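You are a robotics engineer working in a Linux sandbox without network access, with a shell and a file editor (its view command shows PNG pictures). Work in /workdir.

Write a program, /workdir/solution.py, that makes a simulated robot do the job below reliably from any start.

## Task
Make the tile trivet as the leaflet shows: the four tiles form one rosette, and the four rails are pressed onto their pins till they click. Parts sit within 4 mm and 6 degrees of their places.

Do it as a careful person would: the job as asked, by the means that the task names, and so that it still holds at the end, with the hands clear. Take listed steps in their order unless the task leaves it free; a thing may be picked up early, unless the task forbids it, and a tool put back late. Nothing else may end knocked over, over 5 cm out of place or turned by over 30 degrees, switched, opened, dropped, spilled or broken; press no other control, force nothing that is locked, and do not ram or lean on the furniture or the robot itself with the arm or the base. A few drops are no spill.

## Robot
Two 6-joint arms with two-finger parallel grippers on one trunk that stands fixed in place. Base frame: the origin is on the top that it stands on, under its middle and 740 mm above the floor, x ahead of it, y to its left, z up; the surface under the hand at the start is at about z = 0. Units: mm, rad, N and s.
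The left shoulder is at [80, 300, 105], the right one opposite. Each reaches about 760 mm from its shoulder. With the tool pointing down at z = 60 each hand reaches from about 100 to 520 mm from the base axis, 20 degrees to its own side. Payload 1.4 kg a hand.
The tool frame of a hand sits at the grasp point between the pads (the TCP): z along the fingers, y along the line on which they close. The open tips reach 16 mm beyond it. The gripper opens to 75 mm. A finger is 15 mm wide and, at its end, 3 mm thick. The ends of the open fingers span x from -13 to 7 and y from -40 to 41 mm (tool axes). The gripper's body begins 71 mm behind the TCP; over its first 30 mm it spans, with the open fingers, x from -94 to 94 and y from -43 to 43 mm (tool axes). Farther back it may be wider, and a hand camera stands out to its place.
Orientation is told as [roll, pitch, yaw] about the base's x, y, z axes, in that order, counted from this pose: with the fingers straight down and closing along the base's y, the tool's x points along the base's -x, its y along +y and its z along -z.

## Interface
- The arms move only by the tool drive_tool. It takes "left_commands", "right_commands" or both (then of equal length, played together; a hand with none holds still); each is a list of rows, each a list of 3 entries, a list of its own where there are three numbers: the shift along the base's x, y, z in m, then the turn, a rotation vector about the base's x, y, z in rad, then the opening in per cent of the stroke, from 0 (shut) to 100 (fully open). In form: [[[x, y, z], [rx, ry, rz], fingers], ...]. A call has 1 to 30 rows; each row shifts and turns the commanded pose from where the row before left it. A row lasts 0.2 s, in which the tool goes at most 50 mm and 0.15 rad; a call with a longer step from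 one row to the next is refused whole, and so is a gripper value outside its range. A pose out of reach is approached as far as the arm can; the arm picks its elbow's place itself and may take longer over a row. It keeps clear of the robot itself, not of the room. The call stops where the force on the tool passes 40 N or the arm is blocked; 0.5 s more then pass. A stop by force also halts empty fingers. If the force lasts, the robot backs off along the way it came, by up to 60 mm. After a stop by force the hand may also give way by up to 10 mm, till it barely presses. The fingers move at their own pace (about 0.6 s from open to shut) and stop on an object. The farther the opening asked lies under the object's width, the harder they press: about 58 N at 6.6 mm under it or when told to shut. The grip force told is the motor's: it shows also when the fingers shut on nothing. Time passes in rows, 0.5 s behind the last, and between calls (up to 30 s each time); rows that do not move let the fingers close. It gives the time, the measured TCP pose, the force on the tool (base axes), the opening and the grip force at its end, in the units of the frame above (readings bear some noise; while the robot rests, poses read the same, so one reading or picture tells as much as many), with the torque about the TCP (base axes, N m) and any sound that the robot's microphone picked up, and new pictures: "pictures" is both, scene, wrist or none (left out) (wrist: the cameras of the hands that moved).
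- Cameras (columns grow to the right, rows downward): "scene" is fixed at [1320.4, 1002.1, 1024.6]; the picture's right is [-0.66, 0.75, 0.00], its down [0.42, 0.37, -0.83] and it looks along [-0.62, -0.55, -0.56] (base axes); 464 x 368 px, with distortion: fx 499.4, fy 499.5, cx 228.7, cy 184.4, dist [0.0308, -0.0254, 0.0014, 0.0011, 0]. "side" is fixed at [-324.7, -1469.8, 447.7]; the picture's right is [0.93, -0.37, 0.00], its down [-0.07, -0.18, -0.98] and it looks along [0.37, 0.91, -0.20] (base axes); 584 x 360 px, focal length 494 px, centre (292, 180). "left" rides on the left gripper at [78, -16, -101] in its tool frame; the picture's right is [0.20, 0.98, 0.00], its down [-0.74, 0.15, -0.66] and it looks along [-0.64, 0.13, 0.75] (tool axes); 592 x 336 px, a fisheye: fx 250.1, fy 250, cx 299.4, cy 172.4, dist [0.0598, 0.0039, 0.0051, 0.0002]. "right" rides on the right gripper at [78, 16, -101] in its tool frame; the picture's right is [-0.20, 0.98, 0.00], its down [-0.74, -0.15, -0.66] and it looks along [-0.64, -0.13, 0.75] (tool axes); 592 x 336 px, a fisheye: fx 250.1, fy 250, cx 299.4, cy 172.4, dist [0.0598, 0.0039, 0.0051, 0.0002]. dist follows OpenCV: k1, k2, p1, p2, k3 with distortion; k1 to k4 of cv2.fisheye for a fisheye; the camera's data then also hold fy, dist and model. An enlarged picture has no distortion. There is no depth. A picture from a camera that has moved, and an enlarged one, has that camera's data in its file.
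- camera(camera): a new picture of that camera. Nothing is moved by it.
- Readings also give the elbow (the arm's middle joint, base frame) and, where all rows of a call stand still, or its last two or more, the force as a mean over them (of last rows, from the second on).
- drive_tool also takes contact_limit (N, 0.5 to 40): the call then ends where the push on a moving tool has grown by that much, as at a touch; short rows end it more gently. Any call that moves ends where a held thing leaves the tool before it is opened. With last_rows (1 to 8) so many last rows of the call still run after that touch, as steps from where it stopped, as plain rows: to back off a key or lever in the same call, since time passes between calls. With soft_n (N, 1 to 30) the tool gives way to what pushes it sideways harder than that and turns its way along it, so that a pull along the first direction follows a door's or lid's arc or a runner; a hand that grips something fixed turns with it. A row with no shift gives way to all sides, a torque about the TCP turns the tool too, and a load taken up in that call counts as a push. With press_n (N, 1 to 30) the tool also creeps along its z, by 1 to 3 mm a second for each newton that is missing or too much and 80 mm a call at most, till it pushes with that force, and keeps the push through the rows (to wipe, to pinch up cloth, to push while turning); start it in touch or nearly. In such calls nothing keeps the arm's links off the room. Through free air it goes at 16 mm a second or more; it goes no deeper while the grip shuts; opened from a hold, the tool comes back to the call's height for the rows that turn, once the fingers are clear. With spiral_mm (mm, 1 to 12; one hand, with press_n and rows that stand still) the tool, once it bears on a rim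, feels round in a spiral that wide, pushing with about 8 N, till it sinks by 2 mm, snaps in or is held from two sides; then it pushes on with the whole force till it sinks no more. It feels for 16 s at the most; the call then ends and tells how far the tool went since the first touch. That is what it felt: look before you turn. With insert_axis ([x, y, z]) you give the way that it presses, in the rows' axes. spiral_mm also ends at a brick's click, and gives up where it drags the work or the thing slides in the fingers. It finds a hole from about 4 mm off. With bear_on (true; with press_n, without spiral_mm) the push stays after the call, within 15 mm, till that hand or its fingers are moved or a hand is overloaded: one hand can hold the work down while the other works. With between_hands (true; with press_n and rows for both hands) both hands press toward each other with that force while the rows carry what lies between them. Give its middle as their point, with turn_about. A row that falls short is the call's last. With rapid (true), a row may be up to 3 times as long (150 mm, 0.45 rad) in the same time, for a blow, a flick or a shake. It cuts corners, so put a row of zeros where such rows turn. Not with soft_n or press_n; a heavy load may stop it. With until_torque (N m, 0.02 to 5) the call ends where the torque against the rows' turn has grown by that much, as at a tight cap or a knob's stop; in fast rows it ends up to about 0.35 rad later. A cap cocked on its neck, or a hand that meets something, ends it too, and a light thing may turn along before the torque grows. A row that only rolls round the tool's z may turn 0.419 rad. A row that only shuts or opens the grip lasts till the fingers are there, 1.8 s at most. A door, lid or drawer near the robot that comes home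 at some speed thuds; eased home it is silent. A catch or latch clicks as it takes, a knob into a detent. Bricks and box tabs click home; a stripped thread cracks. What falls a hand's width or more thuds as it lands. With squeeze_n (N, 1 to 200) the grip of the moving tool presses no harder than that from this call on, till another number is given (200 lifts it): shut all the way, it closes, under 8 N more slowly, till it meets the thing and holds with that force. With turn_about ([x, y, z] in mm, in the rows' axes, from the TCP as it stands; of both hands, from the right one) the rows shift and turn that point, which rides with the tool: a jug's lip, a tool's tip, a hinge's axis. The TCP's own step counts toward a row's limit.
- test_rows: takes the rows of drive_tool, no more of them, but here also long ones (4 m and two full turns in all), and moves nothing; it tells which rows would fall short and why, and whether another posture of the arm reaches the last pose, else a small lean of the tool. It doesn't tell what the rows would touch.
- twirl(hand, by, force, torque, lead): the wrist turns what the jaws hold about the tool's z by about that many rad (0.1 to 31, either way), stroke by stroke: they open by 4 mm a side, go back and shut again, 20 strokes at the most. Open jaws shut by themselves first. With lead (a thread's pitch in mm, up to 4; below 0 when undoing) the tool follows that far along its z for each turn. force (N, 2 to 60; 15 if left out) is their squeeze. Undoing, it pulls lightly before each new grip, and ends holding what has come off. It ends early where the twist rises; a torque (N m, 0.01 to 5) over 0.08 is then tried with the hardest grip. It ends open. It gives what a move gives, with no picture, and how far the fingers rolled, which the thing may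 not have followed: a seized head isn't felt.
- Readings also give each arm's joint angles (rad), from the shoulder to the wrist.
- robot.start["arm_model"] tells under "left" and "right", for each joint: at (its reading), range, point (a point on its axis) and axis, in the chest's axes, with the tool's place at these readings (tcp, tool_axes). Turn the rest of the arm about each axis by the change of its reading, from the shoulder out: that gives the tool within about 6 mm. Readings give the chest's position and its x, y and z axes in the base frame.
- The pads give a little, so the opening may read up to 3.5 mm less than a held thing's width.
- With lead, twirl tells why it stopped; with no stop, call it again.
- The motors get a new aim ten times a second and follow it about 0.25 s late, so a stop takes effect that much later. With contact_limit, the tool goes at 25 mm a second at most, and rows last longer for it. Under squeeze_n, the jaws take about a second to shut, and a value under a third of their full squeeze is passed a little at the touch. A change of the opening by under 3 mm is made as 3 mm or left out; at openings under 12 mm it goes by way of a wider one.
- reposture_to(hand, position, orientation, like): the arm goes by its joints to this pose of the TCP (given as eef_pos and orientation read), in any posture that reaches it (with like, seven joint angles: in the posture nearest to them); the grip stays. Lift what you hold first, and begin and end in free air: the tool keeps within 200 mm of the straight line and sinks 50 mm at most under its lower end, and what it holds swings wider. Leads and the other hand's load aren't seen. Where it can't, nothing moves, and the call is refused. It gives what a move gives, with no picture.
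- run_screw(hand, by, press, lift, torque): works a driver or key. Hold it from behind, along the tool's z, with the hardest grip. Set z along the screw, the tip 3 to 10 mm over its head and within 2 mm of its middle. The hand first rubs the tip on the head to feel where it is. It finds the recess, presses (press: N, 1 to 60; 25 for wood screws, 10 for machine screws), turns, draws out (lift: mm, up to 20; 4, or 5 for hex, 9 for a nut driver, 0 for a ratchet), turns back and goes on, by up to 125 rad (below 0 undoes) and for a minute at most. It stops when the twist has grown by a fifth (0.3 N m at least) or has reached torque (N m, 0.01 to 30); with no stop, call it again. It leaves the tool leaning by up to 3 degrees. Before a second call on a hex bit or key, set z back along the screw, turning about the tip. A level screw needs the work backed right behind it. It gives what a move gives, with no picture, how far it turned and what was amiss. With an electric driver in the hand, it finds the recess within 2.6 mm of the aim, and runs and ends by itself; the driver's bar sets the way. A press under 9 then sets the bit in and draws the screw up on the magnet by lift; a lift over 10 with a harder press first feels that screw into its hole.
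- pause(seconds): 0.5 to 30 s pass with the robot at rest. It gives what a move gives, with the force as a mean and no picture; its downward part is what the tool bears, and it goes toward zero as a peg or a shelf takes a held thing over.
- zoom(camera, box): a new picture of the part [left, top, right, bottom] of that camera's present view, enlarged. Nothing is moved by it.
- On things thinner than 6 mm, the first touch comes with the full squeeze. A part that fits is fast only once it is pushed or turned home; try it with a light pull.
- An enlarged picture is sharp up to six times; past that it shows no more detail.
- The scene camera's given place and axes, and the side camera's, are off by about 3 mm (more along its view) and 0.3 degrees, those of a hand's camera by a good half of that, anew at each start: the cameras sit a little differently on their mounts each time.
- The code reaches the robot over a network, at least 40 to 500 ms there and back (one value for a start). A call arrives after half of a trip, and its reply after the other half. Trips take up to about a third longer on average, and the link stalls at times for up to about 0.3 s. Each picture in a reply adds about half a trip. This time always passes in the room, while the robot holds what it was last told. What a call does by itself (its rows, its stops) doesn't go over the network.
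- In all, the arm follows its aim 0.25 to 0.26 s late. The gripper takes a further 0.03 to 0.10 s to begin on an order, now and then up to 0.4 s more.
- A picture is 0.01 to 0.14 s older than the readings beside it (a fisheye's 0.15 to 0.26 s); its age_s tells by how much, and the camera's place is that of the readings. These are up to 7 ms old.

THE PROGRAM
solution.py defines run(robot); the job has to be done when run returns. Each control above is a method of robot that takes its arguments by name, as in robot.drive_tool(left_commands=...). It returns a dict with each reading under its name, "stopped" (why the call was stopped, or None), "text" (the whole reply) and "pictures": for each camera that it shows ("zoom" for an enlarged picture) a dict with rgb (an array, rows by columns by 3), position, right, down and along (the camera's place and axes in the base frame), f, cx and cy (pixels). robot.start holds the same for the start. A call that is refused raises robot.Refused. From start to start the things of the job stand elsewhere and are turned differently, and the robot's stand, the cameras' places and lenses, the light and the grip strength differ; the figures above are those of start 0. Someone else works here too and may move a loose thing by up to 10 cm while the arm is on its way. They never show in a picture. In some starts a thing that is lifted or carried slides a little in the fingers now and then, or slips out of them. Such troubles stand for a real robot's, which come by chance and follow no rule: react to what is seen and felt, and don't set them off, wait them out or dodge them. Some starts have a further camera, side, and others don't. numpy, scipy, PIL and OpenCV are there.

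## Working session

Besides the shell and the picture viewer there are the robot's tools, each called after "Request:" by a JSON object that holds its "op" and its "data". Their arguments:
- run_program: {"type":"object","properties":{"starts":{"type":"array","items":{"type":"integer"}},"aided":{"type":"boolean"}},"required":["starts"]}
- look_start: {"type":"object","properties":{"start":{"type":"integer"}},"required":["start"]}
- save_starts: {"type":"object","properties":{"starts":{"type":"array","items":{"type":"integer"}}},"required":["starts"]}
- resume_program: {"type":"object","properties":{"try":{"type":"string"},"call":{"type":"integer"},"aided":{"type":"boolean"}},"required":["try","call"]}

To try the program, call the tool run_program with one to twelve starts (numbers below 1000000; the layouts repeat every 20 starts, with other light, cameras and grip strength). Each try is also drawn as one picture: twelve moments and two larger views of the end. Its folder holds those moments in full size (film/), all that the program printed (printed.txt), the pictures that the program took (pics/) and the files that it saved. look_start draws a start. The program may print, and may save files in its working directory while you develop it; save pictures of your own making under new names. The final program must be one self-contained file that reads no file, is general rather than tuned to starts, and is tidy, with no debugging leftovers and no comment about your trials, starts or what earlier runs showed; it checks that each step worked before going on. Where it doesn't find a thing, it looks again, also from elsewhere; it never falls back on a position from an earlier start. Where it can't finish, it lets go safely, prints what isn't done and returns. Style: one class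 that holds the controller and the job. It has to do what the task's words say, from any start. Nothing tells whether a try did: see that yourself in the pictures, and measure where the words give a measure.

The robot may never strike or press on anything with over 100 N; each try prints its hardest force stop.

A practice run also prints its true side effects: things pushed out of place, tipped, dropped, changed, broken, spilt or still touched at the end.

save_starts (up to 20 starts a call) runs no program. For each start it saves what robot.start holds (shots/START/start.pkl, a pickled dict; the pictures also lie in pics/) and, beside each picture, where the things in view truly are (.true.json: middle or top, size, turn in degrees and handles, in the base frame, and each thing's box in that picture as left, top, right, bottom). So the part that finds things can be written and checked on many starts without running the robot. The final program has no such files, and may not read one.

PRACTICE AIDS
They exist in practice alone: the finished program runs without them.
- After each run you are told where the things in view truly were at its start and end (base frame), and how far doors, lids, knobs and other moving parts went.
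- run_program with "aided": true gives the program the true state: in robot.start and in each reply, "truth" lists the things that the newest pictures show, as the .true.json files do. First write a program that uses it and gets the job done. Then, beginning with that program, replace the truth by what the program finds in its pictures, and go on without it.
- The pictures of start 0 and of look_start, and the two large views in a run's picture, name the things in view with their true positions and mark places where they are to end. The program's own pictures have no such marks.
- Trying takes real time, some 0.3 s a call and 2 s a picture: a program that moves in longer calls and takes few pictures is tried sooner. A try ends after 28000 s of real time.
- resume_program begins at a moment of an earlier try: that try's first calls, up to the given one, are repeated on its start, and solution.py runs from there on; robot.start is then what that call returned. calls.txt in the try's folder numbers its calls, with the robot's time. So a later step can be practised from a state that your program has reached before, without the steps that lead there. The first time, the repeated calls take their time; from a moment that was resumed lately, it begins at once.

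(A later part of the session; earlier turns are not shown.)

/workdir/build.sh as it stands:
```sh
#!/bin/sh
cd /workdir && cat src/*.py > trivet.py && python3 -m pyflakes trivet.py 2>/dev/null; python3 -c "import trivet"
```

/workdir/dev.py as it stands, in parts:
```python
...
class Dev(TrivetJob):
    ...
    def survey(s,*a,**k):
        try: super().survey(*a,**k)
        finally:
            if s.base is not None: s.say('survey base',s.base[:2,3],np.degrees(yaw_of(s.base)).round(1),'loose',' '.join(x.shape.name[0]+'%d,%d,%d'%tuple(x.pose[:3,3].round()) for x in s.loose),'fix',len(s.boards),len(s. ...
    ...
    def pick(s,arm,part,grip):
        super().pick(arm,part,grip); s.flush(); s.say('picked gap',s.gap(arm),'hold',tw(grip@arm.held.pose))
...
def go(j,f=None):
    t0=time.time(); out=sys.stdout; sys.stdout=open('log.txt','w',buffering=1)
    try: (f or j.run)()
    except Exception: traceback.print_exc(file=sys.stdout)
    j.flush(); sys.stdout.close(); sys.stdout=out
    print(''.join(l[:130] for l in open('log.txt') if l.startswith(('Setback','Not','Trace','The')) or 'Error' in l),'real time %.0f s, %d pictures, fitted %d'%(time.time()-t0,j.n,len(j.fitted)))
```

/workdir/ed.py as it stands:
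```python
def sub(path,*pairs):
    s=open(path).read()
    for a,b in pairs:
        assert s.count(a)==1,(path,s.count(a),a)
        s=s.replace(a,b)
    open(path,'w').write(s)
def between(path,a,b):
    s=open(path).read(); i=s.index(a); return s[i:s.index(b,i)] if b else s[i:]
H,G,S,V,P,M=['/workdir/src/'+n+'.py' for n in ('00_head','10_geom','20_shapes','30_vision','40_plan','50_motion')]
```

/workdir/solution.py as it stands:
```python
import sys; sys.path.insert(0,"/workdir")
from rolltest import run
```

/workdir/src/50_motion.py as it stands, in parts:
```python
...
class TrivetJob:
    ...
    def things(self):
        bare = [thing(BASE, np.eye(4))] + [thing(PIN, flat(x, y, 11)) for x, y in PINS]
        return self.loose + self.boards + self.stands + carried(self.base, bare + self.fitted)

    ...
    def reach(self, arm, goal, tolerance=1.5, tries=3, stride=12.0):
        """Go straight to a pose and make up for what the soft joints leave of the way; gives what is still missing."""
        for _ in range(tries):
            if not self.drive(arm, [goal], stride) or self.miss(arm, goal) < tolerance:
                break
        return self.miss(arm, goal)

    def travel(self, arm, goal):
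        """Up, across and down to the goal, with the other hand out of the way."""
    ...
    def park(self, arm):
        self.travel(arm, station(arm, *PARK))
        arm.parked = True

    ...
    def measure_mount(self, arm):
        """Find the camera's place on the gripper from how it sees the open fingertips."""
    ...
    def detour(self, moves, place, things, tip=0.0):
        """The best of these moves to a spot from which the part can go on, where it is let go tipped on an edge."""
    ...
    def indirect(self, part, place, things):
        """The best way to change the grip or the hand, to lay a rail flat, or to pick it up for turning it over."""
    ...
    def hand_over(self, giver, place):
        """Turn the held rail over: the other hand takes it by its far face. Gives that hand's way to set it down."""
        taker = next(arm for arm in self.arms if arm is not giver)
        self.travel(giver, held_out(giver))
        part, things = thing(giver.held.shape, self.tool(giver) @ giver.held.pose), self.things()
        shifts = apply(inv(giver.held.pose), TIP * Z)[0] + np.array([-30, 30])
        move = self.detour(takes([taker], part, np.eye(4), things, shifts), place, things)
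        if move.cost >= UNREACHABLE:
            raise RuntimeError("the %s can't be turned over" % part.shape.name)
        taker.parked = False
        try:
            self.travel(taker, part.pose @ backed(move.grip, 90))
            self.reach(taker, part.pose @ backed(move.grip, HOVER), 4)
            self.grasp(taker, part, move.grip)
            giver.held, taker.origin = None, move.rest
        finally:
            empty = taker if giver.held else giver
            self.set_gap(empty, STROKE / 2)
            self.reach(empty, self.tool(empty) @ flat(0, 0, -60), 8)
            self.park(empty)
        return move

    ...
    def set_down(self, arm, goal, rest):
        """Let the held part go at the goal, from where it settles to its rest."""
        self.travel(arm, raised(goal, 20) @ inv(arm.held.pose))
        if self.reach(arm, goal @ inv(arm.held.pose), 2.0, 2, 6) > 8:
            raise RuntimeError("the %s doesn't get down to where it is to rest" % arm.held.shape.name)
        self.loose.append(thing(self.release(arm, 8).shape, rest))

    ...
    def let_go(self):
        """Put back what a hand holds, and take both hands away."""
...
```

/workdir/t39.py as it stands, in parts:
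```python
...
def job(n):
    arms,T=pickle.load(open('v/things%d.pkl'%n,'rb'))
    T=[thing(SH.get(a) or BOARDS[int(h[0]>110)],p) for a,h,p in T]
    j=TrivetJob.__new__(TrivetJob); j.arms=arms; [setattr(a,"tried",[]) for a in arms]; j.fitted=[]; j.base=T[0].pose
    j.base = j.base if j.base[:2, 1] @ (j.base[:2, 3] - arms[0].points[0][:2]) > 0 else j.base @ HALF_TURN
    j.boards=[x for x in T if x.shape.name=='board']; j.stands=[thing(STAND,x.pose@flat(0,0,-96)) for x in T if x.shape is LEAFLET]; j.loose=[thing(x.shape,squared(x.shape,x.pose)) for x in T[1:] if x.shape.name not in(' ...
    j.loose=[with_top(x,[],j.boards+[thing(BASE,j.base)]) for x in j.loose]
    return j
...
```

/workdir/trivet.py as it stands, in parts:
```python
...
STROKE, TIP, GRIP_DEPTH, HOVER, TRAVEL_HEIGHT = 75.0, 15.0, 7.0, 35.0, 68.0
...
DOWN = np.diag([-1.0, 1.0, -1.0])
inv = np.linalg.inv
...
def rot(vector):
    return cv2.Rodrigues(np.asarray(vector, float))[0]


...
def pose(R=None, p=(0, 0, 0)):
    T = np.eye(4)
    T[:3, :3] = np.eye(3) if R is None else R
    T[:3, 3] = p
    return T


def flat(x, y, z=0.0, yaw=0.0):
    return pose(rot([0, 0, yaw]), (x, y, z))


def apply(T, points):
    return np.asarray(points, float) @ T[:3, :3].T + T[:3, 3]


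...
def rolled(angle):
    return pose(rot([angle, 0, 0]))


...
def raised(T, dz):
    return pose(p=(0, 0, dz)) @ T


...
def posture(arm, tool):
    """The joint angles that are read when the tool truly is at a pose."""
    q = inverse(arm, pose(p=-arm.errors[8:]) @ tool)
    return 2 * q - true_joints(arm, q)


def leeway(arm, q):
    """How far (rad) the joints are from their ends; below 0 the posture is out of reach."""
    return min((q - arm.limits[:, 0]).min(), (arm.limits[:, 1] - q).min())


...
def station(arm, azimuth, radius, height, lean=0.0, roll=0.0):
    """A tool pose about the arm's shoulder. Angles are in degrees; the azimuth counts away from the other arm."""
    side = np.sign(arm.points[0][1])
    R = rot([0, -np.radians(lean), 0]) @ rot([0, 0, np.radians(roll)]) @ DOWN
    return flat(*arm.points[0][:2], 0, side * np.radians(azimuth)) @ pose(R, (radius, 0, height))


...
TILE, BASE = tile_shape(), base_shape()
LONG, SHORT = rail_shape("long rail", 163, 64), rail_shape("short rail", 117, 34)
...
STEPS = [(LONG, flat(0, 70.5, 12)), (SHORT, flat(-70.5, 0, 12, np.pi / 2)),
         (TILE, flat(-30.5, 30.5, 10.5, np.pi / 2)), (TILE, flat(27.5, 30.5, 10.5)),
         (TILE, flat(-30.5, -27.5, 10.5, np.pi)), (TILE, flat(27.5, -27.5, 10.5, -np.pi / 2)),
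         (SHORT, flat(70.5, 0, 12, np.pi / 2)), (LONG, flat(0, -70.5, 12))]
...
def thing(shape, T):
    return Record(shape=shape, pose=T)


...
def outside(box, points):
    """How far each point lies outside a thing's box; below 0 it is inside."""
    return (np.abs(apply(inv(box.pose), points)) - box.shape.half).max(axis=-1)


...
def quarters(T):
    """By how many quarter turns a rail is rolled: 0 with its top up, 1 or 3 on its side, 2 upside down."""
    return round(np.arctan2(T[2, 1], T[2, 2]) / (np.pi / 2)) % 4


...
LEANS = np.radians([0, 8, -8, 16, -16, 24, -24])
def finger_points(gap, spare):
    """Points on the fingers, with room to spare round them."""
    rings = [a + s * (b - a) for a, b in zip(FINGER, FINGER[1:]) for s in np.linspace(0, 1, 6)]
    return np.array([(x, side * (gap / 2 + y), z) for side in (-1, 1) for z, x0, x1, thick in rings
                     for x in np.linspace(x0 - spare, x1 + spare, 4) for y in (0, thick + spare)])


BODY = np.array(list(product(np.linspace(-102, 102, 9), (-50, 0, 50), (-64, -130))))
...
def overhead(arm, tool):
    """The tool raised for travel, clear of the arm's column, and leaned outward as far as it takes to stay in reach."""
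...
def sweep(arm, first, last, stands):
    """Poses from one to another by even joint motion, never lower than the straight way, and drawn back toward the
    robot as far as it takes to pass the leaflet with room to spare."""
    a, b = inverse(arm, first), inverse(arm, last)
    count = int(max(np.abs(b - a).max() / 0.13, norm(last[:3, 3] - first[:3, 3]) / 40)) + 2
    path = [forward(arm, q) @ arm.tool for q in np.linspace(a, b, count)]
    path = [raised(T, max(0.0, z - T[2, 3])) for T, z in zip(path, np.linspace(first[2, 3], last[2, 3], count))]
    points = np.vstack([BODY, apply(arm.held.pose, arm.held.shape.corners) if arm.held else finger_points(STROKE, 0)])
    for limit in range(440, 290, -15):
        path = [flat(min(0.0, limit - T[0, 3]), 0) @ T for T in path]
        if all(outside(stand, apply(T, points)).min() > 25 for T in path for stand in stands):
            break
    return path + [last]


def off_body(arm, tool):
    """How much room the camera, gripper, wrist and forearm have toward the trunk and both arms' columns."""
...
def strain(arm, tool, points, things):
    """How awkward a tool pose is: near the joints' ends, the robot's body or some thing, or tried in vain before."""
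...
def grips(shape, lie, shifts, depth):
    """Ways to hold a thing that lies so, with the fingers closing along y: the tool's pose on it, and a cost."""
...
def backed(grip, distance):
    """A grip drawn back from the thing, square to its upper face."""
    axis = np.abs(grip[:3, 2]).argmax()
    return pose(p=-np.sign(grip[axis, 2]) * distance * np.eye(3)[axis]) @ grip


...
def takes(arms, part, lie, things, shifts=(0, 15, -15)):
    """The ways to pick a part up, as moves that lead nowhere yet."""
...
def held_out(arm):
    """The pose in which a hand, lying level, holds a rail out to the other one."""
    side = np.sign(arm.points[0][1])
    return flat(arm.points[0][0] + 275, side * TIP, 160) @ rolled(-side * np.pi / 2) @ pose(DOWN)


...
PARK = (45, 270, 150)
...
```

View /workdir/v/a.png

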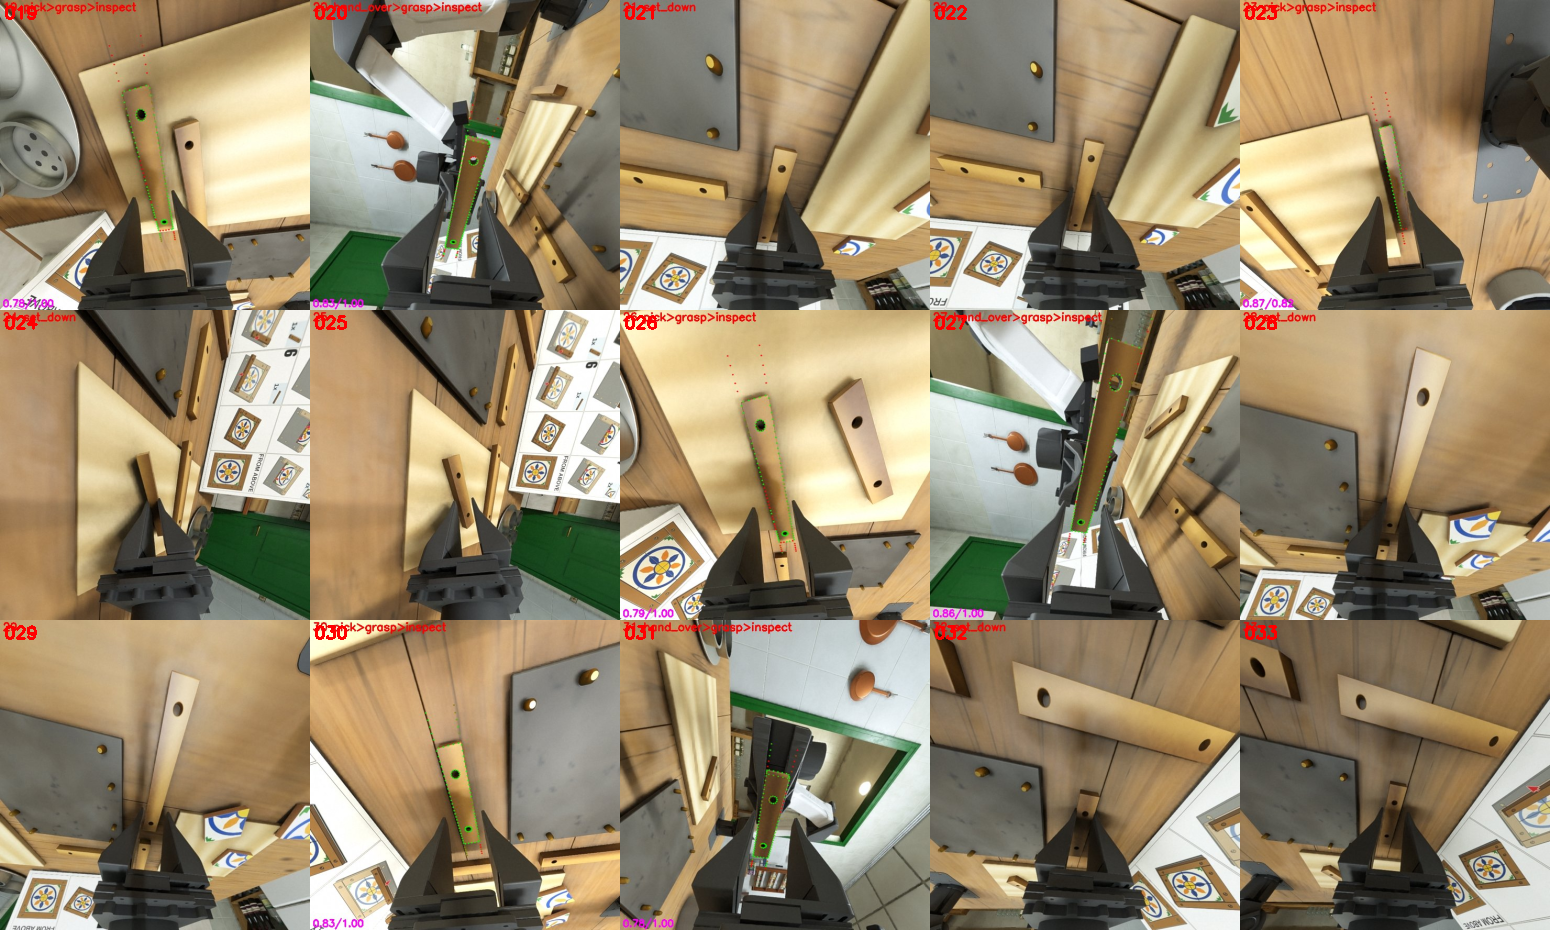

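```bash
cd /workdir && cat > fliptest.py <<'E'
import sys; sys.path.insert(0,'/workdir')
from dev import *
class Flip(Dev):
    save=False
    def test(s):
        for arm in s.arms: s.park(arm); s.measure_mount(arm)
        s.survey(False)
        for part in [p for p in s.loose if p.shape is not TILE and not quarters(p.pose)]:
            place=STEPS[7 if part.shape is LONG else 6][1]; part.pose=part.pose@rolled(np.pi)
            try:
                m=s.indirect(part,place,s.things()); s.pick(m.arm,part,m.grip)
                m=s.hand_over(m.arm,place); s.set_down(m.arm,m.goal,m.rest); print('The',part.shape.name,'is inverted')
            except RuntimeError as e: print('Setback (preparing)',e); s.let_go()
        s.let_go(); s.loose=[]
        s.run()
def run(robot): j=Flip(robot); go(j,j.test)
E
echo 'import sys; sys.path.insert(0,"/workdir")
from fliptest import run' > solution.py
```

```text
(no output)
```

Request:
{"op": "run_program", "data": {"starts": [135,124], "aided": true}}

```text
start 135: the program ran to its end; ended at 2040 s after 950 calls; force stops 0; side effects: none; picture: runs/039_start135/film.png
truly, at the start (base frame, mm): trivet base middle [326.0, 141.0, 11.0], turned -169.0 degrees; patterned tile middle [290.0, 293.0, 15.0], turned 80.0 degrees; patterned tile middle [403.0, 329.0, 15.0], turned 0.0 degrees; patterned tile middle [370.0, 440.0, 15.0], turned 5.0 degrees; patterned tile middle [219.0, 429.0, 10.0], turned -146.0 degrees; long rail middle [214.0, -67.0, 17.0], turned 104.0 degrees; short rail middle [350.0, -43.0, 17.0], turned 106.0 degrees; long rail middle [386.0, -155.0, 17.0], turned 50.0 degrees; short rail middle [171.0, -176.0, 14.0], turned 92.0 degrees; tile board middle [356.0, 361.0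, 5.0], turned -89.0 degrees; trivet leaflet middle [578.0, 170.0, 133.0], turned -88.0 degrees; jar carrier middle [575.0, -213.0, 16.0], turned -90.0 degrees; rail board middle [323.0, -117.0, 5.0], turned -88.0 degrees
truly, at the end (base frame, mm): trivet base middle [326.0, 141.0, 11.0], turned -169.0 degrees; patterned tile middle [304.0, 106.0, 16.0], turned -169.0 degrees; patterned tile middle [361.0, 117.0, 16.0], turned -79.0 degrees; patterned tile middle [350.0, 174.0, 16.0], turned 12.0 degrees; patterned tile middle [293.0, 163.0, 16.0], turned 101.0 degrees; long rail middle [312.0, 210.0, 18.0], turned 11.0 degrees; short rail middle [395.0, 155.0, 18.0], turned -168.0 degrees; long rail middle [340.0, 72.0, 18.0], turned -169.0 degrees; short rail middle [257.0, 127.0, 18.0], turned -168.0 degrees; tile board middle [356.0, 361.0, 5.0], turned -89.0 degrees; rail board middle [322.0, -117.0, 5.0], turned -88.0 degrees
The short rail is inverted
Setback (preparing) the short rail isn't where it was
The long rail is inverted
The long rail is inverted
Setback: the long rail doesn't click
Setback: the short rail doesn't click
Setback: the fingers don't get down beside the short rail
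Setback: the fingers don't get down beside the short rail
Setback: the fingers don't get down beside the short rail
Setback: the long rail doesn't click
The trivet is assembled.
 real time 2429 s, 217 pictures, fitted 8

start 124: the program ran to its end; ended at 1380 s after 801 calls; force stops 0; side effects: none; picture: runs/039_start124/film.png
truly, at the start (base frame, mm): trivet base middle [303.0, 123.0, 11.0], turned 170.0 degrees; patterned tile middle [319.0, 404.0, 15.0], turned -167.0 degrees; patterned tile middle [197.0, 394.0, 5.0], turned -35.0 degrees; patterned tile middle [400.0, 478.0, 15.0], turned -153.0 degrees; patterned tile middle [293.0, 291.0, 15.0], turned -140.0 degrees; long rail middle [420.0, -123.0, 17.0], turned -90.0 degrees; short rail middle [306.0, -123.0, 17.0], turned 0.0 degrees; long rail middle [363.0, -123.0, 17.0], turned -90.0 degrees; short rail middle [195.0, -137.0, 15.0], turned -80.0 degrees; tile board middle [358.0, 378.0, 5.0], turned -85.0 degrees; rail board middle [335.0, -123.0, 5.0], turned -90.0 degrees; jar carrier middle [575.0, -213.0, 16.0], turned -90.0 degrees; trivet leaflet middle [598.0, 144.0, 133.0], turned -91.0 degrees
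truly, at the end (base frame, mm): trivet base middle [371.0, 125.0, 11.0], turned 171.0 degrees; patterned tile middle [397.0, 90.0, 16.0], turned -99.0 degrees; patterned tile middle [406.0, 148.0, 16.0], turned -9.0 degrees; patterned tile middle [348.0, 157.0, 16.0], turned 81.0 degrees; patterned tile middle [339.0, 100.0, 16.0], turned 171.0 degrees; long rail middle [383.0, 195.0, 18.0], turned 171.0 degrees; short rail middle [441.0, 114.0, 18.0], turned -9.0 degrees; long rail middle [360.0, 56.0, 18.0], turned 171.0 degrees; short rail middle [302.0, 137.0, 18.0], turned -9.0 degrees; tile board middle [358.0, 378.0, 5.0], turned -85.0 degrees; rail board middle [335.0, -123.0, 5.0], turned -90.0 degrees
Setback (preparing) the left hand doesn't get where it is sent
The short rail is inverted
The long rail is inverted
The long rail is inverted
Setback: the long rail doesn't click
Setback: the short rail doesn't click
Setback: the long rail doesn't click
The trivet is assembled.
 real time 1785 s, 156 pictures, fitted 8
```

```bash
cd /workdir && grep -v "watch\|measure" runs/039_start124/log.txt | cut -c1-200 | head -32; echo; grep -v "watch\|measure" runs/039_start135/log.txt | cut -c1-220 | head -20; echo ...;  grep -v "watch\|measure" runs/039_start135/log.txt | grep -B8 -A3 "get down" | cut -c1-220
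```

```text
 34/ 14 survey base [302.1  123.65] 170.2 loose t319,405,16 t293,292,16 t400,479,17 t197,395,9 s305,-125,18 s194,-139,17 l419,-125,16 l362,-125,17 fix 2 1
 37/ 15 inspect [ 0.63 -0.06  0.   -0.    0.58 -0.15] 0.91/1.00
 42/ 15 picked gap 20.7 hold [ 0.93  0.   -0.13 -0.    0.01  0.  ]
   !! call 44 drive_tool stopped: None | sound: None | ['left hand out of reach, approached as far as the arm can: row 4 (row 4: joint 4 at its end (1 is at the shoulder); short by 7.0 mm and 0.035 ra
   !! call 45 drive_tool stopped: None | sound: None | ['left hand out of reach, approached as far as the arm can: row 4 (row 4: joint 4 at its end (1 is at the shoulder); short by 13.0 mm and 0.052 r
   !! call 46 drive_tool stopped: None | sound: None | ['left hand out of reach, approached as far as the arm can: row 4 (row 4: joint 4 at its end (1 is at the shoulder); short by 16.0 mm and 0.087 r
   !! call 48 drive_tool stopped: None | sound: None | ['left hand out of reach, approached as far as the arm can: row 1 (row 1: joint 4 at its end (1 is at the shoulder); short by 10.0 mm and 0.0 rad
   !! call 49 drive_tool stopped: None | sound: None | ['left hand out of reach, approached as far as the arm can: row 1 (row 1: joint 4 at its end (1 is at the shoulder); short by 11.0 mm and 0.0 rad
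   !! call 50 drive_tool stopped: None | sound: None | ['left hand out of reach, approached as far as the arm can: row 1 (row 1: joint 4 at its end (1 is at the shoulder); short by 11.0 mm and 0.0 rad
Setback (preparing) the left hand doesn't get where it is sent
 59/ 16 inspect [ 0.98 -0.58 -0.54  0.01  0.43 -0.05] 0.90/1.00
 63/ 16 picked gap 20.7 hold [ 0.18 -0.    0.01  0.    0.16 -0.  ]
 69/ 17 inspect [ 1.92 -0.56  3.44 -0.01 -0.03  0.02] 0.81/1.00
The short rail is inverted
 85/ 18 inspect [ 0.35 -0.25 -0.66 -0.   -0.05 -0.12] 0.84/1.00
 91/ 18 picked gap 20.7 hold [ 0.32 -0.    0.91  0.    0.02  0.  ]
 98/ 19 inspect [-0.77 -1.65  4.03  0.62 -0.17 -0.11] 0.76/1.00
The long rail is inverted
117/ 20 inspect [ 0.08 -0.16 -0.68 -0.    0.15 -0.08] 0.87/1.00
123/ 20 picked gap 20.7 hold [ 0.62  0.   -0.94 -0.    0.03  0.  ]
130/ 21 inspect [1.48 0.48 3.38 0.54 1.1  0.8 ] 0.87/1.00
The long rail is inverted
177/ 35 survey base [371.58 125.85] 170.7 loose t319,405,17 t293,292,16 t401,480,16 s304,-126,19 l177,181,9 t197,395,8 s240,-124,19 l279,-1,8 fix 2 1
177/ 35 PLAN step 0 long rail [278.55  -0.76   8.  ] left cost 3.5 lean 0 
180/ 36 inspect [-0.94  0.17  1.59  0.    0.23 -0.14] 0.90/1.00
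185/ 36 picked gap 20.7 hold [ 0.1   0.   -1.02 -0.    0.11  0.  ]
212/ 41 press stages 5 clicked False moved [ 0.73  0.89  1.32  0.16  0.58 -0.14]
223/ 41 press stages 5 clicked False moved [ 0.29 -0.06 -0.14 -0.    0.29  0.1 ]
234/ 42 press stages 5 clicked False moved [-0.53  1.36  0.25  0.15  0.06 -0.17]
Setback: the long rail doesn't click
263/ 55 survey base [370.44 123.13] 170.1 loose t319,404,17 t293,291,16 t401,479,16 s304,-126,18 l177,180,9 t197,395,8 l360,56,17 s240,-124,18 fix 2 1
263/ 55 PLAN step 0 long rail [360.07  56.07  17.33] left cost 0.0 lean 0 

 34/ 14 survey base [325.82 141.17] -168.8 loose t370,441,15 t403,329,14 t290,293,15 s349,-45,18 t220,430,13 s170,-176,16 l213,-67,21 l384,-156,17 fix 2 1
 37/ 15 inspect [-1.53 -1.53 -0.19 -0.01 -0.81 -0.32] 0.79/1.00
 41/ 15 picked gap 21.1 hold [-0.31  0.   -1.15 -0.   -0.05  0.  ]
 47/ 16 inspect [-1.09 -0.9   1.71 -0.1  -0.77 -1.3 ] 0.81/1.00
The short rail is inverted
 64/ 17 inspect [ 0.  0. -0. -0.  0.  0.] 0.18/1.00
Setback (preparing) the short rail isn't where it was
 69/ 18 inspect [-0.24 -0.86 -0.39  0.    1.11 -0.14] 0.85/1.00
 74/ 18 picked gap 21.1 hold [ 0.14 -0.    0.75 -0.   -0.07  0.  ]
 82/ 19 inspect [-0.86  0.64  0.87 -0.01 -1.57 -0.96] 0.78/1.00
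The long rail is inverted
 99/ 20 inspect [ 0.41 -0.83  0.25  0.   -0.56  0.09] 0.89/1.00
103/ 20 picked gap 20.8 hold [-0.22  0.   -0.62 -0.    0.06  0.  ]
108/ 21 inspect [-0.64  0.1   0.23  0.76  1.32 -0.83] 0.83/1.00
The long rail is inverted
155/ 35 survey base [325.6  141.22] -168.8 loose t403,329,14 t370,440,15 t290,293,15 s178,123,10 t220,431,12 s83,-159,13 l398,18,7 l302,-61,19 fix 2 1
155/ 35 PLAN step 0 long rail [397.89  17.52   7.17] left cost 0.5 lean 8 
158/ 36 inspect [ 0.06  0.56 -0.42 -0.    0.05  0.04] 0.90/1.00
163/ 36 picked gap 20.8 hold [ 0.72  0.    1.    0.   -0.04 -0.  ]
185/ 39 press stages 5 clicked False moved [-0.95  0.55  0.28  0.18  0.11 -0.23]
...
536/105 inspect [-1.6  -1.79 -0.47 -0.15  1.17 -0.36] 0.99/1.00
540/105 picked gap 57.0 hold [ 0.    0.62 -0.08  0.12  0.    0.  ]
564/112 PLAN step 6 short rail [  83.16 -159.56   12.95] right cost 4.0 lean 8 
568/113 inspect [ 2.58  1.14  0.37 -0.01  0.05  0.33] 0.87/1.00
   !! call 570 drive_tool stopped: None | sound: None | ["right hand out of reach, approached as far as the arm can: row 3 (row 3: the arm would meet the robot's body; short by 4.0 mm and 0.0 rad)"]
   !! call 571 drive_tool stopped: None | sound: None | ["right hand out of reach, approached as far as the arm can: row 2 (row 2: the arm would meet the robot's body; short by 4.0 mm and 0.0 rad)"]
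   !! call 572 drive_tool stopped: None | sound: None | ["right hand out of reach, approached as far as the arm can: row 1 (row 1: the arm would meet the robot's body; short by 3.0 mm and 0.0 rad)"]
   !! call 573 drive_tool stopped: None | sound: None | ["right hand out of reach, approached as far as the arm can: row 1 (row 1: the arm would meet the robot's body; short by 3.0 mm and 0.0 rad)"]
Setback: the fingers don't get down beside the short rail
602/125 survey base [325.76 142.02] -168.8 loose s83,-159,13 l302,-61,19 fix 2 1
606/127 PLAN step 6 short rail [  83.11 -158.83   12.79] right cost 5.3 lean 16 
610/128 inspect [ 1.65  0.62 -0.63 -0.01  0.13  0.77] 0.86/1.00
   !! call 612 drive_tool stopped: None | sound: None | ["right hand out of reach, approached as far as the arm can: row 1 (row 1: the arm would meet the robot's body; short by 4.0 mm and 0.0 rad)"]
   !! call 613 drive_tool stopped: None | sound: None | ["right hand out of reach, approached as far as the arm can: row 1 (row 1: the arm would meet the robot's body; short by 4.0 mm and 0.0 rad)"]
   !! call 614 drive_tool stopped: None | sound: None | ["right hand out of reach, approached as far as the arm can: row 1 (row 1: the arm would meet the robot's body; short by 4.0 mm and 0.0 rad)"]
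   !! call 615 drive_tool stopped: None | sound: None | ["right hand out of reach, approached as far as the arm can: row 1 (row 1: the arm would meet the robot's body; short by 4.0 mm and 0.0 rad)"]
Setback: the fingers don't get down beside the short rail
674/152 survey base [325.52 141.66] -168.9 loose l302,-60,19 s83,-160,12 fix 2 1
678/154 PLAN step 6 short rail [  83.2  -159.63   11.72] right cost 5.5 lean 8 
682/155 inspect [ 1.4   1.09  0.71 -0.    0.19  0.07] 0.88/0.91
   !! call 684 drive_tool stopped: None | sound: None | ["right hand out of reach, approached as far as the arm can: row 3 (row 3: the arm would meet the robot's body; short by 4.0 mm and 0.0 rad)"]
   !! call 685 drive_tool stopped: None | sound: None | ["right hand out of reach, approached as far as the arm can: row 2 (row 2: the arm would meet the robot's body; short by 3.0 mm and 0.0 rad)"]
   !! call 686 drive_tool stopped: None | sound: None | ["right hand out of reach, approached as far as the arm can: row 1 (row 1: the arm would meet the robot's body; short by 3.0 mm and 0.0 rad)"]
   !! call 687 drive_tool stopped: None | sound: None | ["right hand out of reach, approached as far as the arm can: row 2 (row 2: the arm would meet the robot's body; short by 3.0 mm and 0.0 rad)"]
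Setback: the fingers don't get down beside the short rail
747/179 survey base [325.7  141.67] -169.0 loose s83,-159,13 l302,-60,20 fix 2 1
751/181 PLAN step 6 short rail [  83.24 -158.92   12.53] right cost 5.6 lean 16 
755/182 inspect [ 1.48  1.71  0.98 -0.    0.24  0.26] 0.86/1.00
```

```bash
cd /workdir && sed -n '/^4[2-7] /p' runs/039_start124/readings.txt | cut -c1-170; cat > t44.py <<'E'
from t39 import *
np.set_printoptions(precision=2,suppress=True,linewidth=190)
j=job(24); rng=np.random.default_rng(0)
from collections import Counter
C=Counter(); worst={}
for arm in j.arms:
  side=np.sign(arm.points[0][1]); n=0
  def rnd():
    while True:
        T=pose(rot(rng.uniform(-np.pi,np.pi)*Z)@rot(rng.choice(LEANS)*Y)@DOWN,(rng.uniform(100,460),side*rng.uniform(-250,500),rng.choice([21,31])))
        if strain(arm,T,BODY,j.stands)<6: return T
  for n in range(250):
    T=rnd()
    for name,a,b in (('out',T,held_out(arm)),('in',held_out(arm),T),('park',T,station(arm,*PARK)),('any',T,rnd())):
        path=sweep(arm,overhead(arm,a),overhead(arm,b),j.stands)
        L=min(leeway(arm,posture(arm,x)) for x in path); low=min(apply(x,BODY)[:,2].min() for x in path); sp=min(off_body(arm,x) for x in path)
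        C[name,'limit']+=L<0; C[name,'body']+=sp<0; C[name,'low']+=low<45
        if L<worst.get(name,(0,))[0]: worst[name]=(L,T[:3,3])
print(sorted((k,int(v)) for k,v in C.items())); print(worst)
E
python3 t44.py
```

```text
42 pick>drive r 3 [ 0.8  1.  22.3]  -> [301.3, -114.1, 47.4] F [ 0  0 -2] gap 20.7 
43 hand_over>travel>drive r 30 [ 21.4  95.6 112.2]  -> [322.4, -16.6, 161.4] F [0 0 0] gap 20.7 
44 hand_over>travel>drive l 28 [ 106.1 -387.2    1.3]  -> [259.7, 445.6, 148.1] F [4 4 4] gap 0.0 
45 hand_over>travel>drive l 26 [  95.4 -340.7    4.5]  -> [265.1, 410.5, 147.1] F [0 0 1] gap 0.0 
46 hand_over>travel>drive l 26 [  90.3 -305.7    5.3]  -> [268.8, 382.4, 148.5] F [0 1 0] gap 0.0 
47 hand_over>set_gap l 1 [0. 0. 0.]  -> [268.4, 381.9, 147.9] F [-1  0  1] gap 38.1 Traceback (most recent call last):
  File "/workdir/t44.py", line 15, in <module>
    path=sweep(arm,overhead(arm,a),overhead(arm,b),j.stands)
  File "/workdir/trivet.py", line 744, in sweep
    points = np.vstack([BODY, apply(arm.held.pose, arm.held.shape.corners) if arm.held else finger_points(STROKE, 0)])
                                                                              ^^^^^^^^
AttributeError: 'types.SimpleNamespace' object has no attribute 'held'
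```

```bash
cd /workdir && sed -i 's/^from collections import Counter/from collections import Counter\nfor a in j.arms: a.held=None/; s/("any"/("any"/' t44.py && python3 - <<'E'
s=open('t44.py').read()
s=s.replace("('any',T,rnd()))","('any',T,rnd()),('take',station(arm,*PARK),W),('leave',W,station(arm,*PARK)))").replace("    T=rnd()\n","""    T=rnd()
    while True:
        W=flat(rng.uniform(-35,35),0,0)@held_out(arm)@pose(rot(rng.choice([0,np.pi])*Z)@rot(rng.choice(LEANS)*Y))
        if strain(arm,W,BODY,j.stands)<3: break
    W=W@flat(0,0,-rng.choice([60,90]))
""").replace("range(250)","range(120)")
open('t44.py','w').write(s)
E
python3 t44.py
```

```text
[(('any', 'body'), 5), (('any', 'limit'), 0), (('any', 'low'), 0), (('in', 'body'), 3), (('in', 'limit'), 0), (('in', 'low'), 0), (('leave', 'body'), 0), (('leave', 'limit'), 82), (('leave', 'low'), 0), (('out', 'body'), 3), (('out', 'limit'), 0), (('out', 'low'), 0), (('park', 'body'), 1), (('park', 'limit'), 0), (('park', 'low'), 0), (('take', 'body'), 0), (('take', 'limit'), 82), (('take', 'low'), 0)]
{'take': (np.float64(-0.9635263341028775), array([406.32,  72.74,  31.  ])), 'leave': (np.float64(-0.9632697446972125), array([406.32,  72.74,  31.  ]))}
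```

```bash
cd /workdir && python3 - <<'E'
from ed import *
sub(P,('''    """Poses from one to another by even joint motion, never lower than the straight way, and drawn back toward the
    robot as far as it takes to pass the leaflet with room to spare."""''','''    """Poses from one to another by even joint motion, never under the height for travel, and drawn back toward the
    robot as far as it takes to pass the leaflet with room to spare."""'''),
('''    path = [raised(T, max(0.0, z - T[2, 3])) for T, z in zip(path, np.linspace(first[2, 3], last[2, 3], count))]
''','''    path = [raised(T, max(0.0, TRAVEL_HEIGHT - T[2, 3])) for T in path]
'''))
sub(M,('''        move = self.detour(takes([taker], part, np.eye(4), things, shifts), place, things)
''','''        moves = takes([taker], part, np.eye(4), things, shifts)
        for move in moves:
            move.cost += strain(taker, part.pose @ backed(move.grip, HOVER), BODY, things)
        move = self.detour(moves, place, things)
'''),('''            self.travel(taker, part.pose @ backed(move.grip, 90))
            self.reach(taker, part.pose @ backed(move.grip, HOVER), 4)
''','''            self.travel(taker, part.pose @ backed(move.grip, HOVER))
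'''),("flat(0, 0, -60), 8)","flat(0, 0, -30), 8, 2)"))
E
./build.sh; cat > t45.py <<'E'
from t39 import *
np.set_printoptions(precision=2,suppress=True,linewidth=190)
for n in (24,29):
  j=job(n)
  for a in j.arms: a.held=None
  for giver,taker in (j.arms,j.arms[::-1]):
    for grip,c in list(grips(LONG,rolled(np.pi),(0,15),7))[:14:1]:
        G=held_out(giver); part=thing(LONG,G@inv(grip)); things=j.things()
        shifts=apply(grip,TIP*Z)[0]+np.array([-30,30])
        moves=takes([taker],part,np.eye(4),things,shifts)
        for m in moves: m.cost+=strain(taker,part.pose@backed(m.grip,HOVER),BODY,things)
        m=j.detour(moves,STEPS[7][1],things)
        if m.cost>=1000: print('none'); continue
        H=part.pose@backed(m.grip,HOVER); P=station(taker,*PARK)
        p1=sweep(taker,overhead(taker,P),overhead(taker,H),j.stands); p2=sweep(giver,overhead(giver,G@flat(0,0,-30)),station(giver,*PARK),j.stands)
        p3=sweep(taker,part.pose@m.grip,overhead(taker,m.goal@m.grip),j.stands)
        L=[min(leeway(a,posture(a,x)) for x in p) for a,p in ((taker,p1),(giver,p2),(taker,p3))]
        D=[min(outside(part,apply(x,finger_points(37,0))).min() for x in p) for p in (p1,p2)]
        low=[min(apply(x,BODY)[:,2].min() for x in p) for p in (p1,p2,p3)]+[min(apply(x@inv(m.grip),LONG.corners)[:,2].min() for x in p3)]
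        print(giver.hand[0],'lean %3.0f'%np.degrees(np.arcsin(grip[0,2])),'taker lean %3.0f'%np.degrees(np.arcsin(m.grip[0,2])),'cost %.1f'%m.cost,np.array(L),np.round(D),np.round(low))
  break
E
python3 t45.py; sed -i "s/,('take',station(arm,\*PARK),W),('leave',W,station(arm,\*PARK)))/)/; s/C\[name,'low'\]+=low<45/C[name,'low']+=low<45; C[name,'tip']+=min(apply(x,finger_points(22,0))[:,2].min() for x in path)<40/" t44.py; python3 t44.py
```

```text
l lean   0 taker lean   0 cost 12.6 [0.17 0.15 0.3 ] [28. 23.] [83. 85. 64. 31.]
l lean   0 taker lean   0 cost 9.1 [0.17 0.15 0.3 ] [28. 23.] [83. 85. 65. 34.]
l lean  -8 taker lean   8 cost 13.1 [0.17 0.15 0.3 ] [28. 23.] [84. 85. 70. 25.]
l lean  -8 taker lean   8 cost 9.7 [0.17 0.15 0.3 ] [28. 23.] [84. 85. 71. 29.]
l lean   8 taker lean   0 cost 12.6 [0.17 0.15 0.28] [28. 23.] [75. 85. 65. 35.]
l lean   8 taker lean   0 cost 9.1 [0.17 0.15 0.28] [28. 23.] [75. 85. 66. 38.]
l lean -16 taker lean   8 cost 14.3 [0.07 0.15 0.18] [28. 22.] [92. 85. 70. 23.]
l lean -16 taker lean   8 cost 10.5 [0.12 0.15 0.15] [28. 22.] [12. 85. 39. 17.]
l lean  16 taker lean   0 cost 12.6 [0.17 0.15 0.26] [28. 22.] [67. 85. 66. 40.]
l lean  16 taker lean   0 cost 9.1 [0.17 0.15 0.26] [28. 22.] [67. 85. 67. 42.]
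l lean -24 taker lean  16 cost 15.7 [0.08 0.15 0.17] [28. 17.] [98. 85. 82. 35.]
l lean -24 taker lean  16 cost 12.6 [0.05 0.15 0.16] [28. 17.] [93. 85. 75. 23.]
l lean  24 taker lean   0 cost 12.6 [0.17 0.15 0.28] [27. 20.] [65. 85. 70. 39.]
l lean  24 taker lean   0 cost 9.3 [0.17 0.15 0.26] [22. 20.] [59. 85. 69. 41.]
r lean   0 taker lean   0 cost 12.6 [0.15 0.17 0.33] [28. 23.] [83. 85. 64. 31.]
r lean   0 taker lean   0 cost 9.1 [0.15 0.17 0.33] [28. 23.] [83. 85. 65. 35.]
r lean  -8 taker lean   8 cost 13.1 [0.15 0.17 0.32] [28. 23.] [84. 85. 70. 25.]
r lean  -8 taker lean   8 cost 9.6 [0.15 0.17 0.32] [28. 23.] [84. 85. 71. 29.]
r lean   8 taker lean   0 cost 12.6 [0.15 0.17 0.3 ] [28. 23.] [74. 85. 65. 35.]
r lean   8 taker lean   0 cost 9.1 [0.15 0.17 0.3 ] [28. 23.] [74. 85. 66. 38.]
r lean -16 taker lean   8 cost 13.9 [0.1  0.17 0.2 ] [28. 22.] [92. 85. 70. 23.]
r lean -16 taker lean   8 cost 10.4 [0.14 0.17 0.14] [28. 22.] [12. 85. 39. 17.]
r lean  16 taker lean   0 cost 12.6 [0.15 0.17 0.29] [28. 22.] [67. 85. 66. 40.]
r lean  16 taker lean   0 cost 9.1 [0.15 0.17 0.29] [28. 22.] [67. 85. 67. 42.]
r lean -24 taker lean  16 cost 15.3 [0.11 0.17 0.2 ] [28. 17.] [97. 85. 82. 35.]
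r lean -24 taker lean  16 cost 12.2 [0.08 0.17 0.19] [28. 17.] [93. 85. 75. 23.]
r lean  24 taker lean   0 cost 12.6 [0.15 0.17 0.3 ] [27. 20.] [65. 85. 70. 39.]
r lean  24 taker lean   0 cost 9.3 [0.15 0.17 0.28] [22. 20.] [59. 85. 69. 41.]
[(('any', 'body'), 5), (('any', 'limit'), 0), (('any', 'low'), 0), (('any', 'tip'), 0), (('in', 'body'), 3), (('in', 'limit'), 0), (('in', 'low'), 125), (('in', 'tip'), 0), (('out', 'body'), 3), (('out', 'limit'), 0), (('out', 'low'), 125), (('out', 'tip'), 0), (('park', 'body'), 1), (('park', 'limit'), 0), (('park', 'low'), 0), (('park', 'tip'), 0)]
{}
```

```bash
cd /workdir && python3 - <<'E'
from ed import *
sub(P,('''never under the height for travel, and drawn back toward the
    robot''','''never lower than the straight way, and drawn back toward the
    robot'''),
('''    path = [raised(T, max(0.0, TRAVEL_HEIGHT - T[2, 3])) for T in path]
''','''    heights = np.linspace(first[2, 3], last[2, 3], count)
    path = [overhead(arm, raised(T, max(0.0, z - T[2, 3]))) for T, z in zip(path, heights)]
'''))
E
./build.sh; python3 t45.py | head -14; python3 t44.py
```

```text
l lean   0 taker lean   0 cost 12.6 [0.17 0.15 0.3 ] [28. 23.] [110. 110.  89.  47.]
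l lean   0 taker lean   0 cost 9.1 [0.17 0.15 0.3 ] [28. 23.] [110. 110.  90.  47.]
l lean  -8 taker lean   8 cost 13.1 [0.17 0.15 0.3 ] [28. 23.] [110. 110.  89.  46.]
l lean  -8 taker lean   8 cost 9.7 [0.17 0.15 0.3 ] [28. 23.] [110. 110.  90.  46.]
l lean   8 taker lean   0 cost 12.6 [0.17 0.15 0.28] [28. 23.] [110. 110.  95.  47.]
l lean   8 taker lean   0 cost 9.1 [0.17 0.15 0.28] [28. 23.] [110. 110.  96.  47.]
l lean -16 taker lean   8 cost 14.3 [0.07 0.15 0.18] [28. 22.] [110. 110.  83.  46.]
l lean -16 taker lean   8 cost 10.5 [0.12 0.15 0.15] [28. 22.] [ 66. 110.  81.  46.]
l lean  16 taker lean   0 cost 12.6 [0.17 0.15 0.26] [28. 22.] [110. 110. 102.  47.]
l lean  16 taker lean   0 cost 9.1 [0.17 0.15 0.26] [28. 22.] [110. 110. 102.  47.]
l lean -24 taker lean  16 cost 15.7 [0.08 0.15 0.17] [28. 17.] [110. 110.  88.  46.]
l lean -24 taker lean  16 cost 12.6 [0.05 0.15 0.16] [28. 17.] [110. 110.  85.  46.]
l lean  24 taker lean   0 cost 12.6 [0.17 0.15 0.28] [27. 20.] [110. 110. 105.  47.]
l lean  24 taker lean   0 cost 9.3 [0.17 0.15 0.26] [22. 20.] [110. 110. 108.  47.]
[(('any', 'body'), 3), (('any', 'limit'), 0), (('any', 'low'), 0), (('any', 'tip'), 0), (('in', 'body'), 3), (('in', 'limit'), 0), (('in', 'low'), 0), (('in', 'tip'), 0), (('out', 'body'), 3), (('out', 'limit'), 0), (('out', 'low'), 0), (('out', 'tip'), 0), (('park', 'body'), 1), (('park', 'limit'), 0), (('park', 'low'), 0), (('park', 'tip'), 0)]
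{}
```

```bash
cd /workdir; echo 'import sys; sys.path.insert(0,"/workdir")
from rolltest import run' > solution.py
```

```text
(no output)
```

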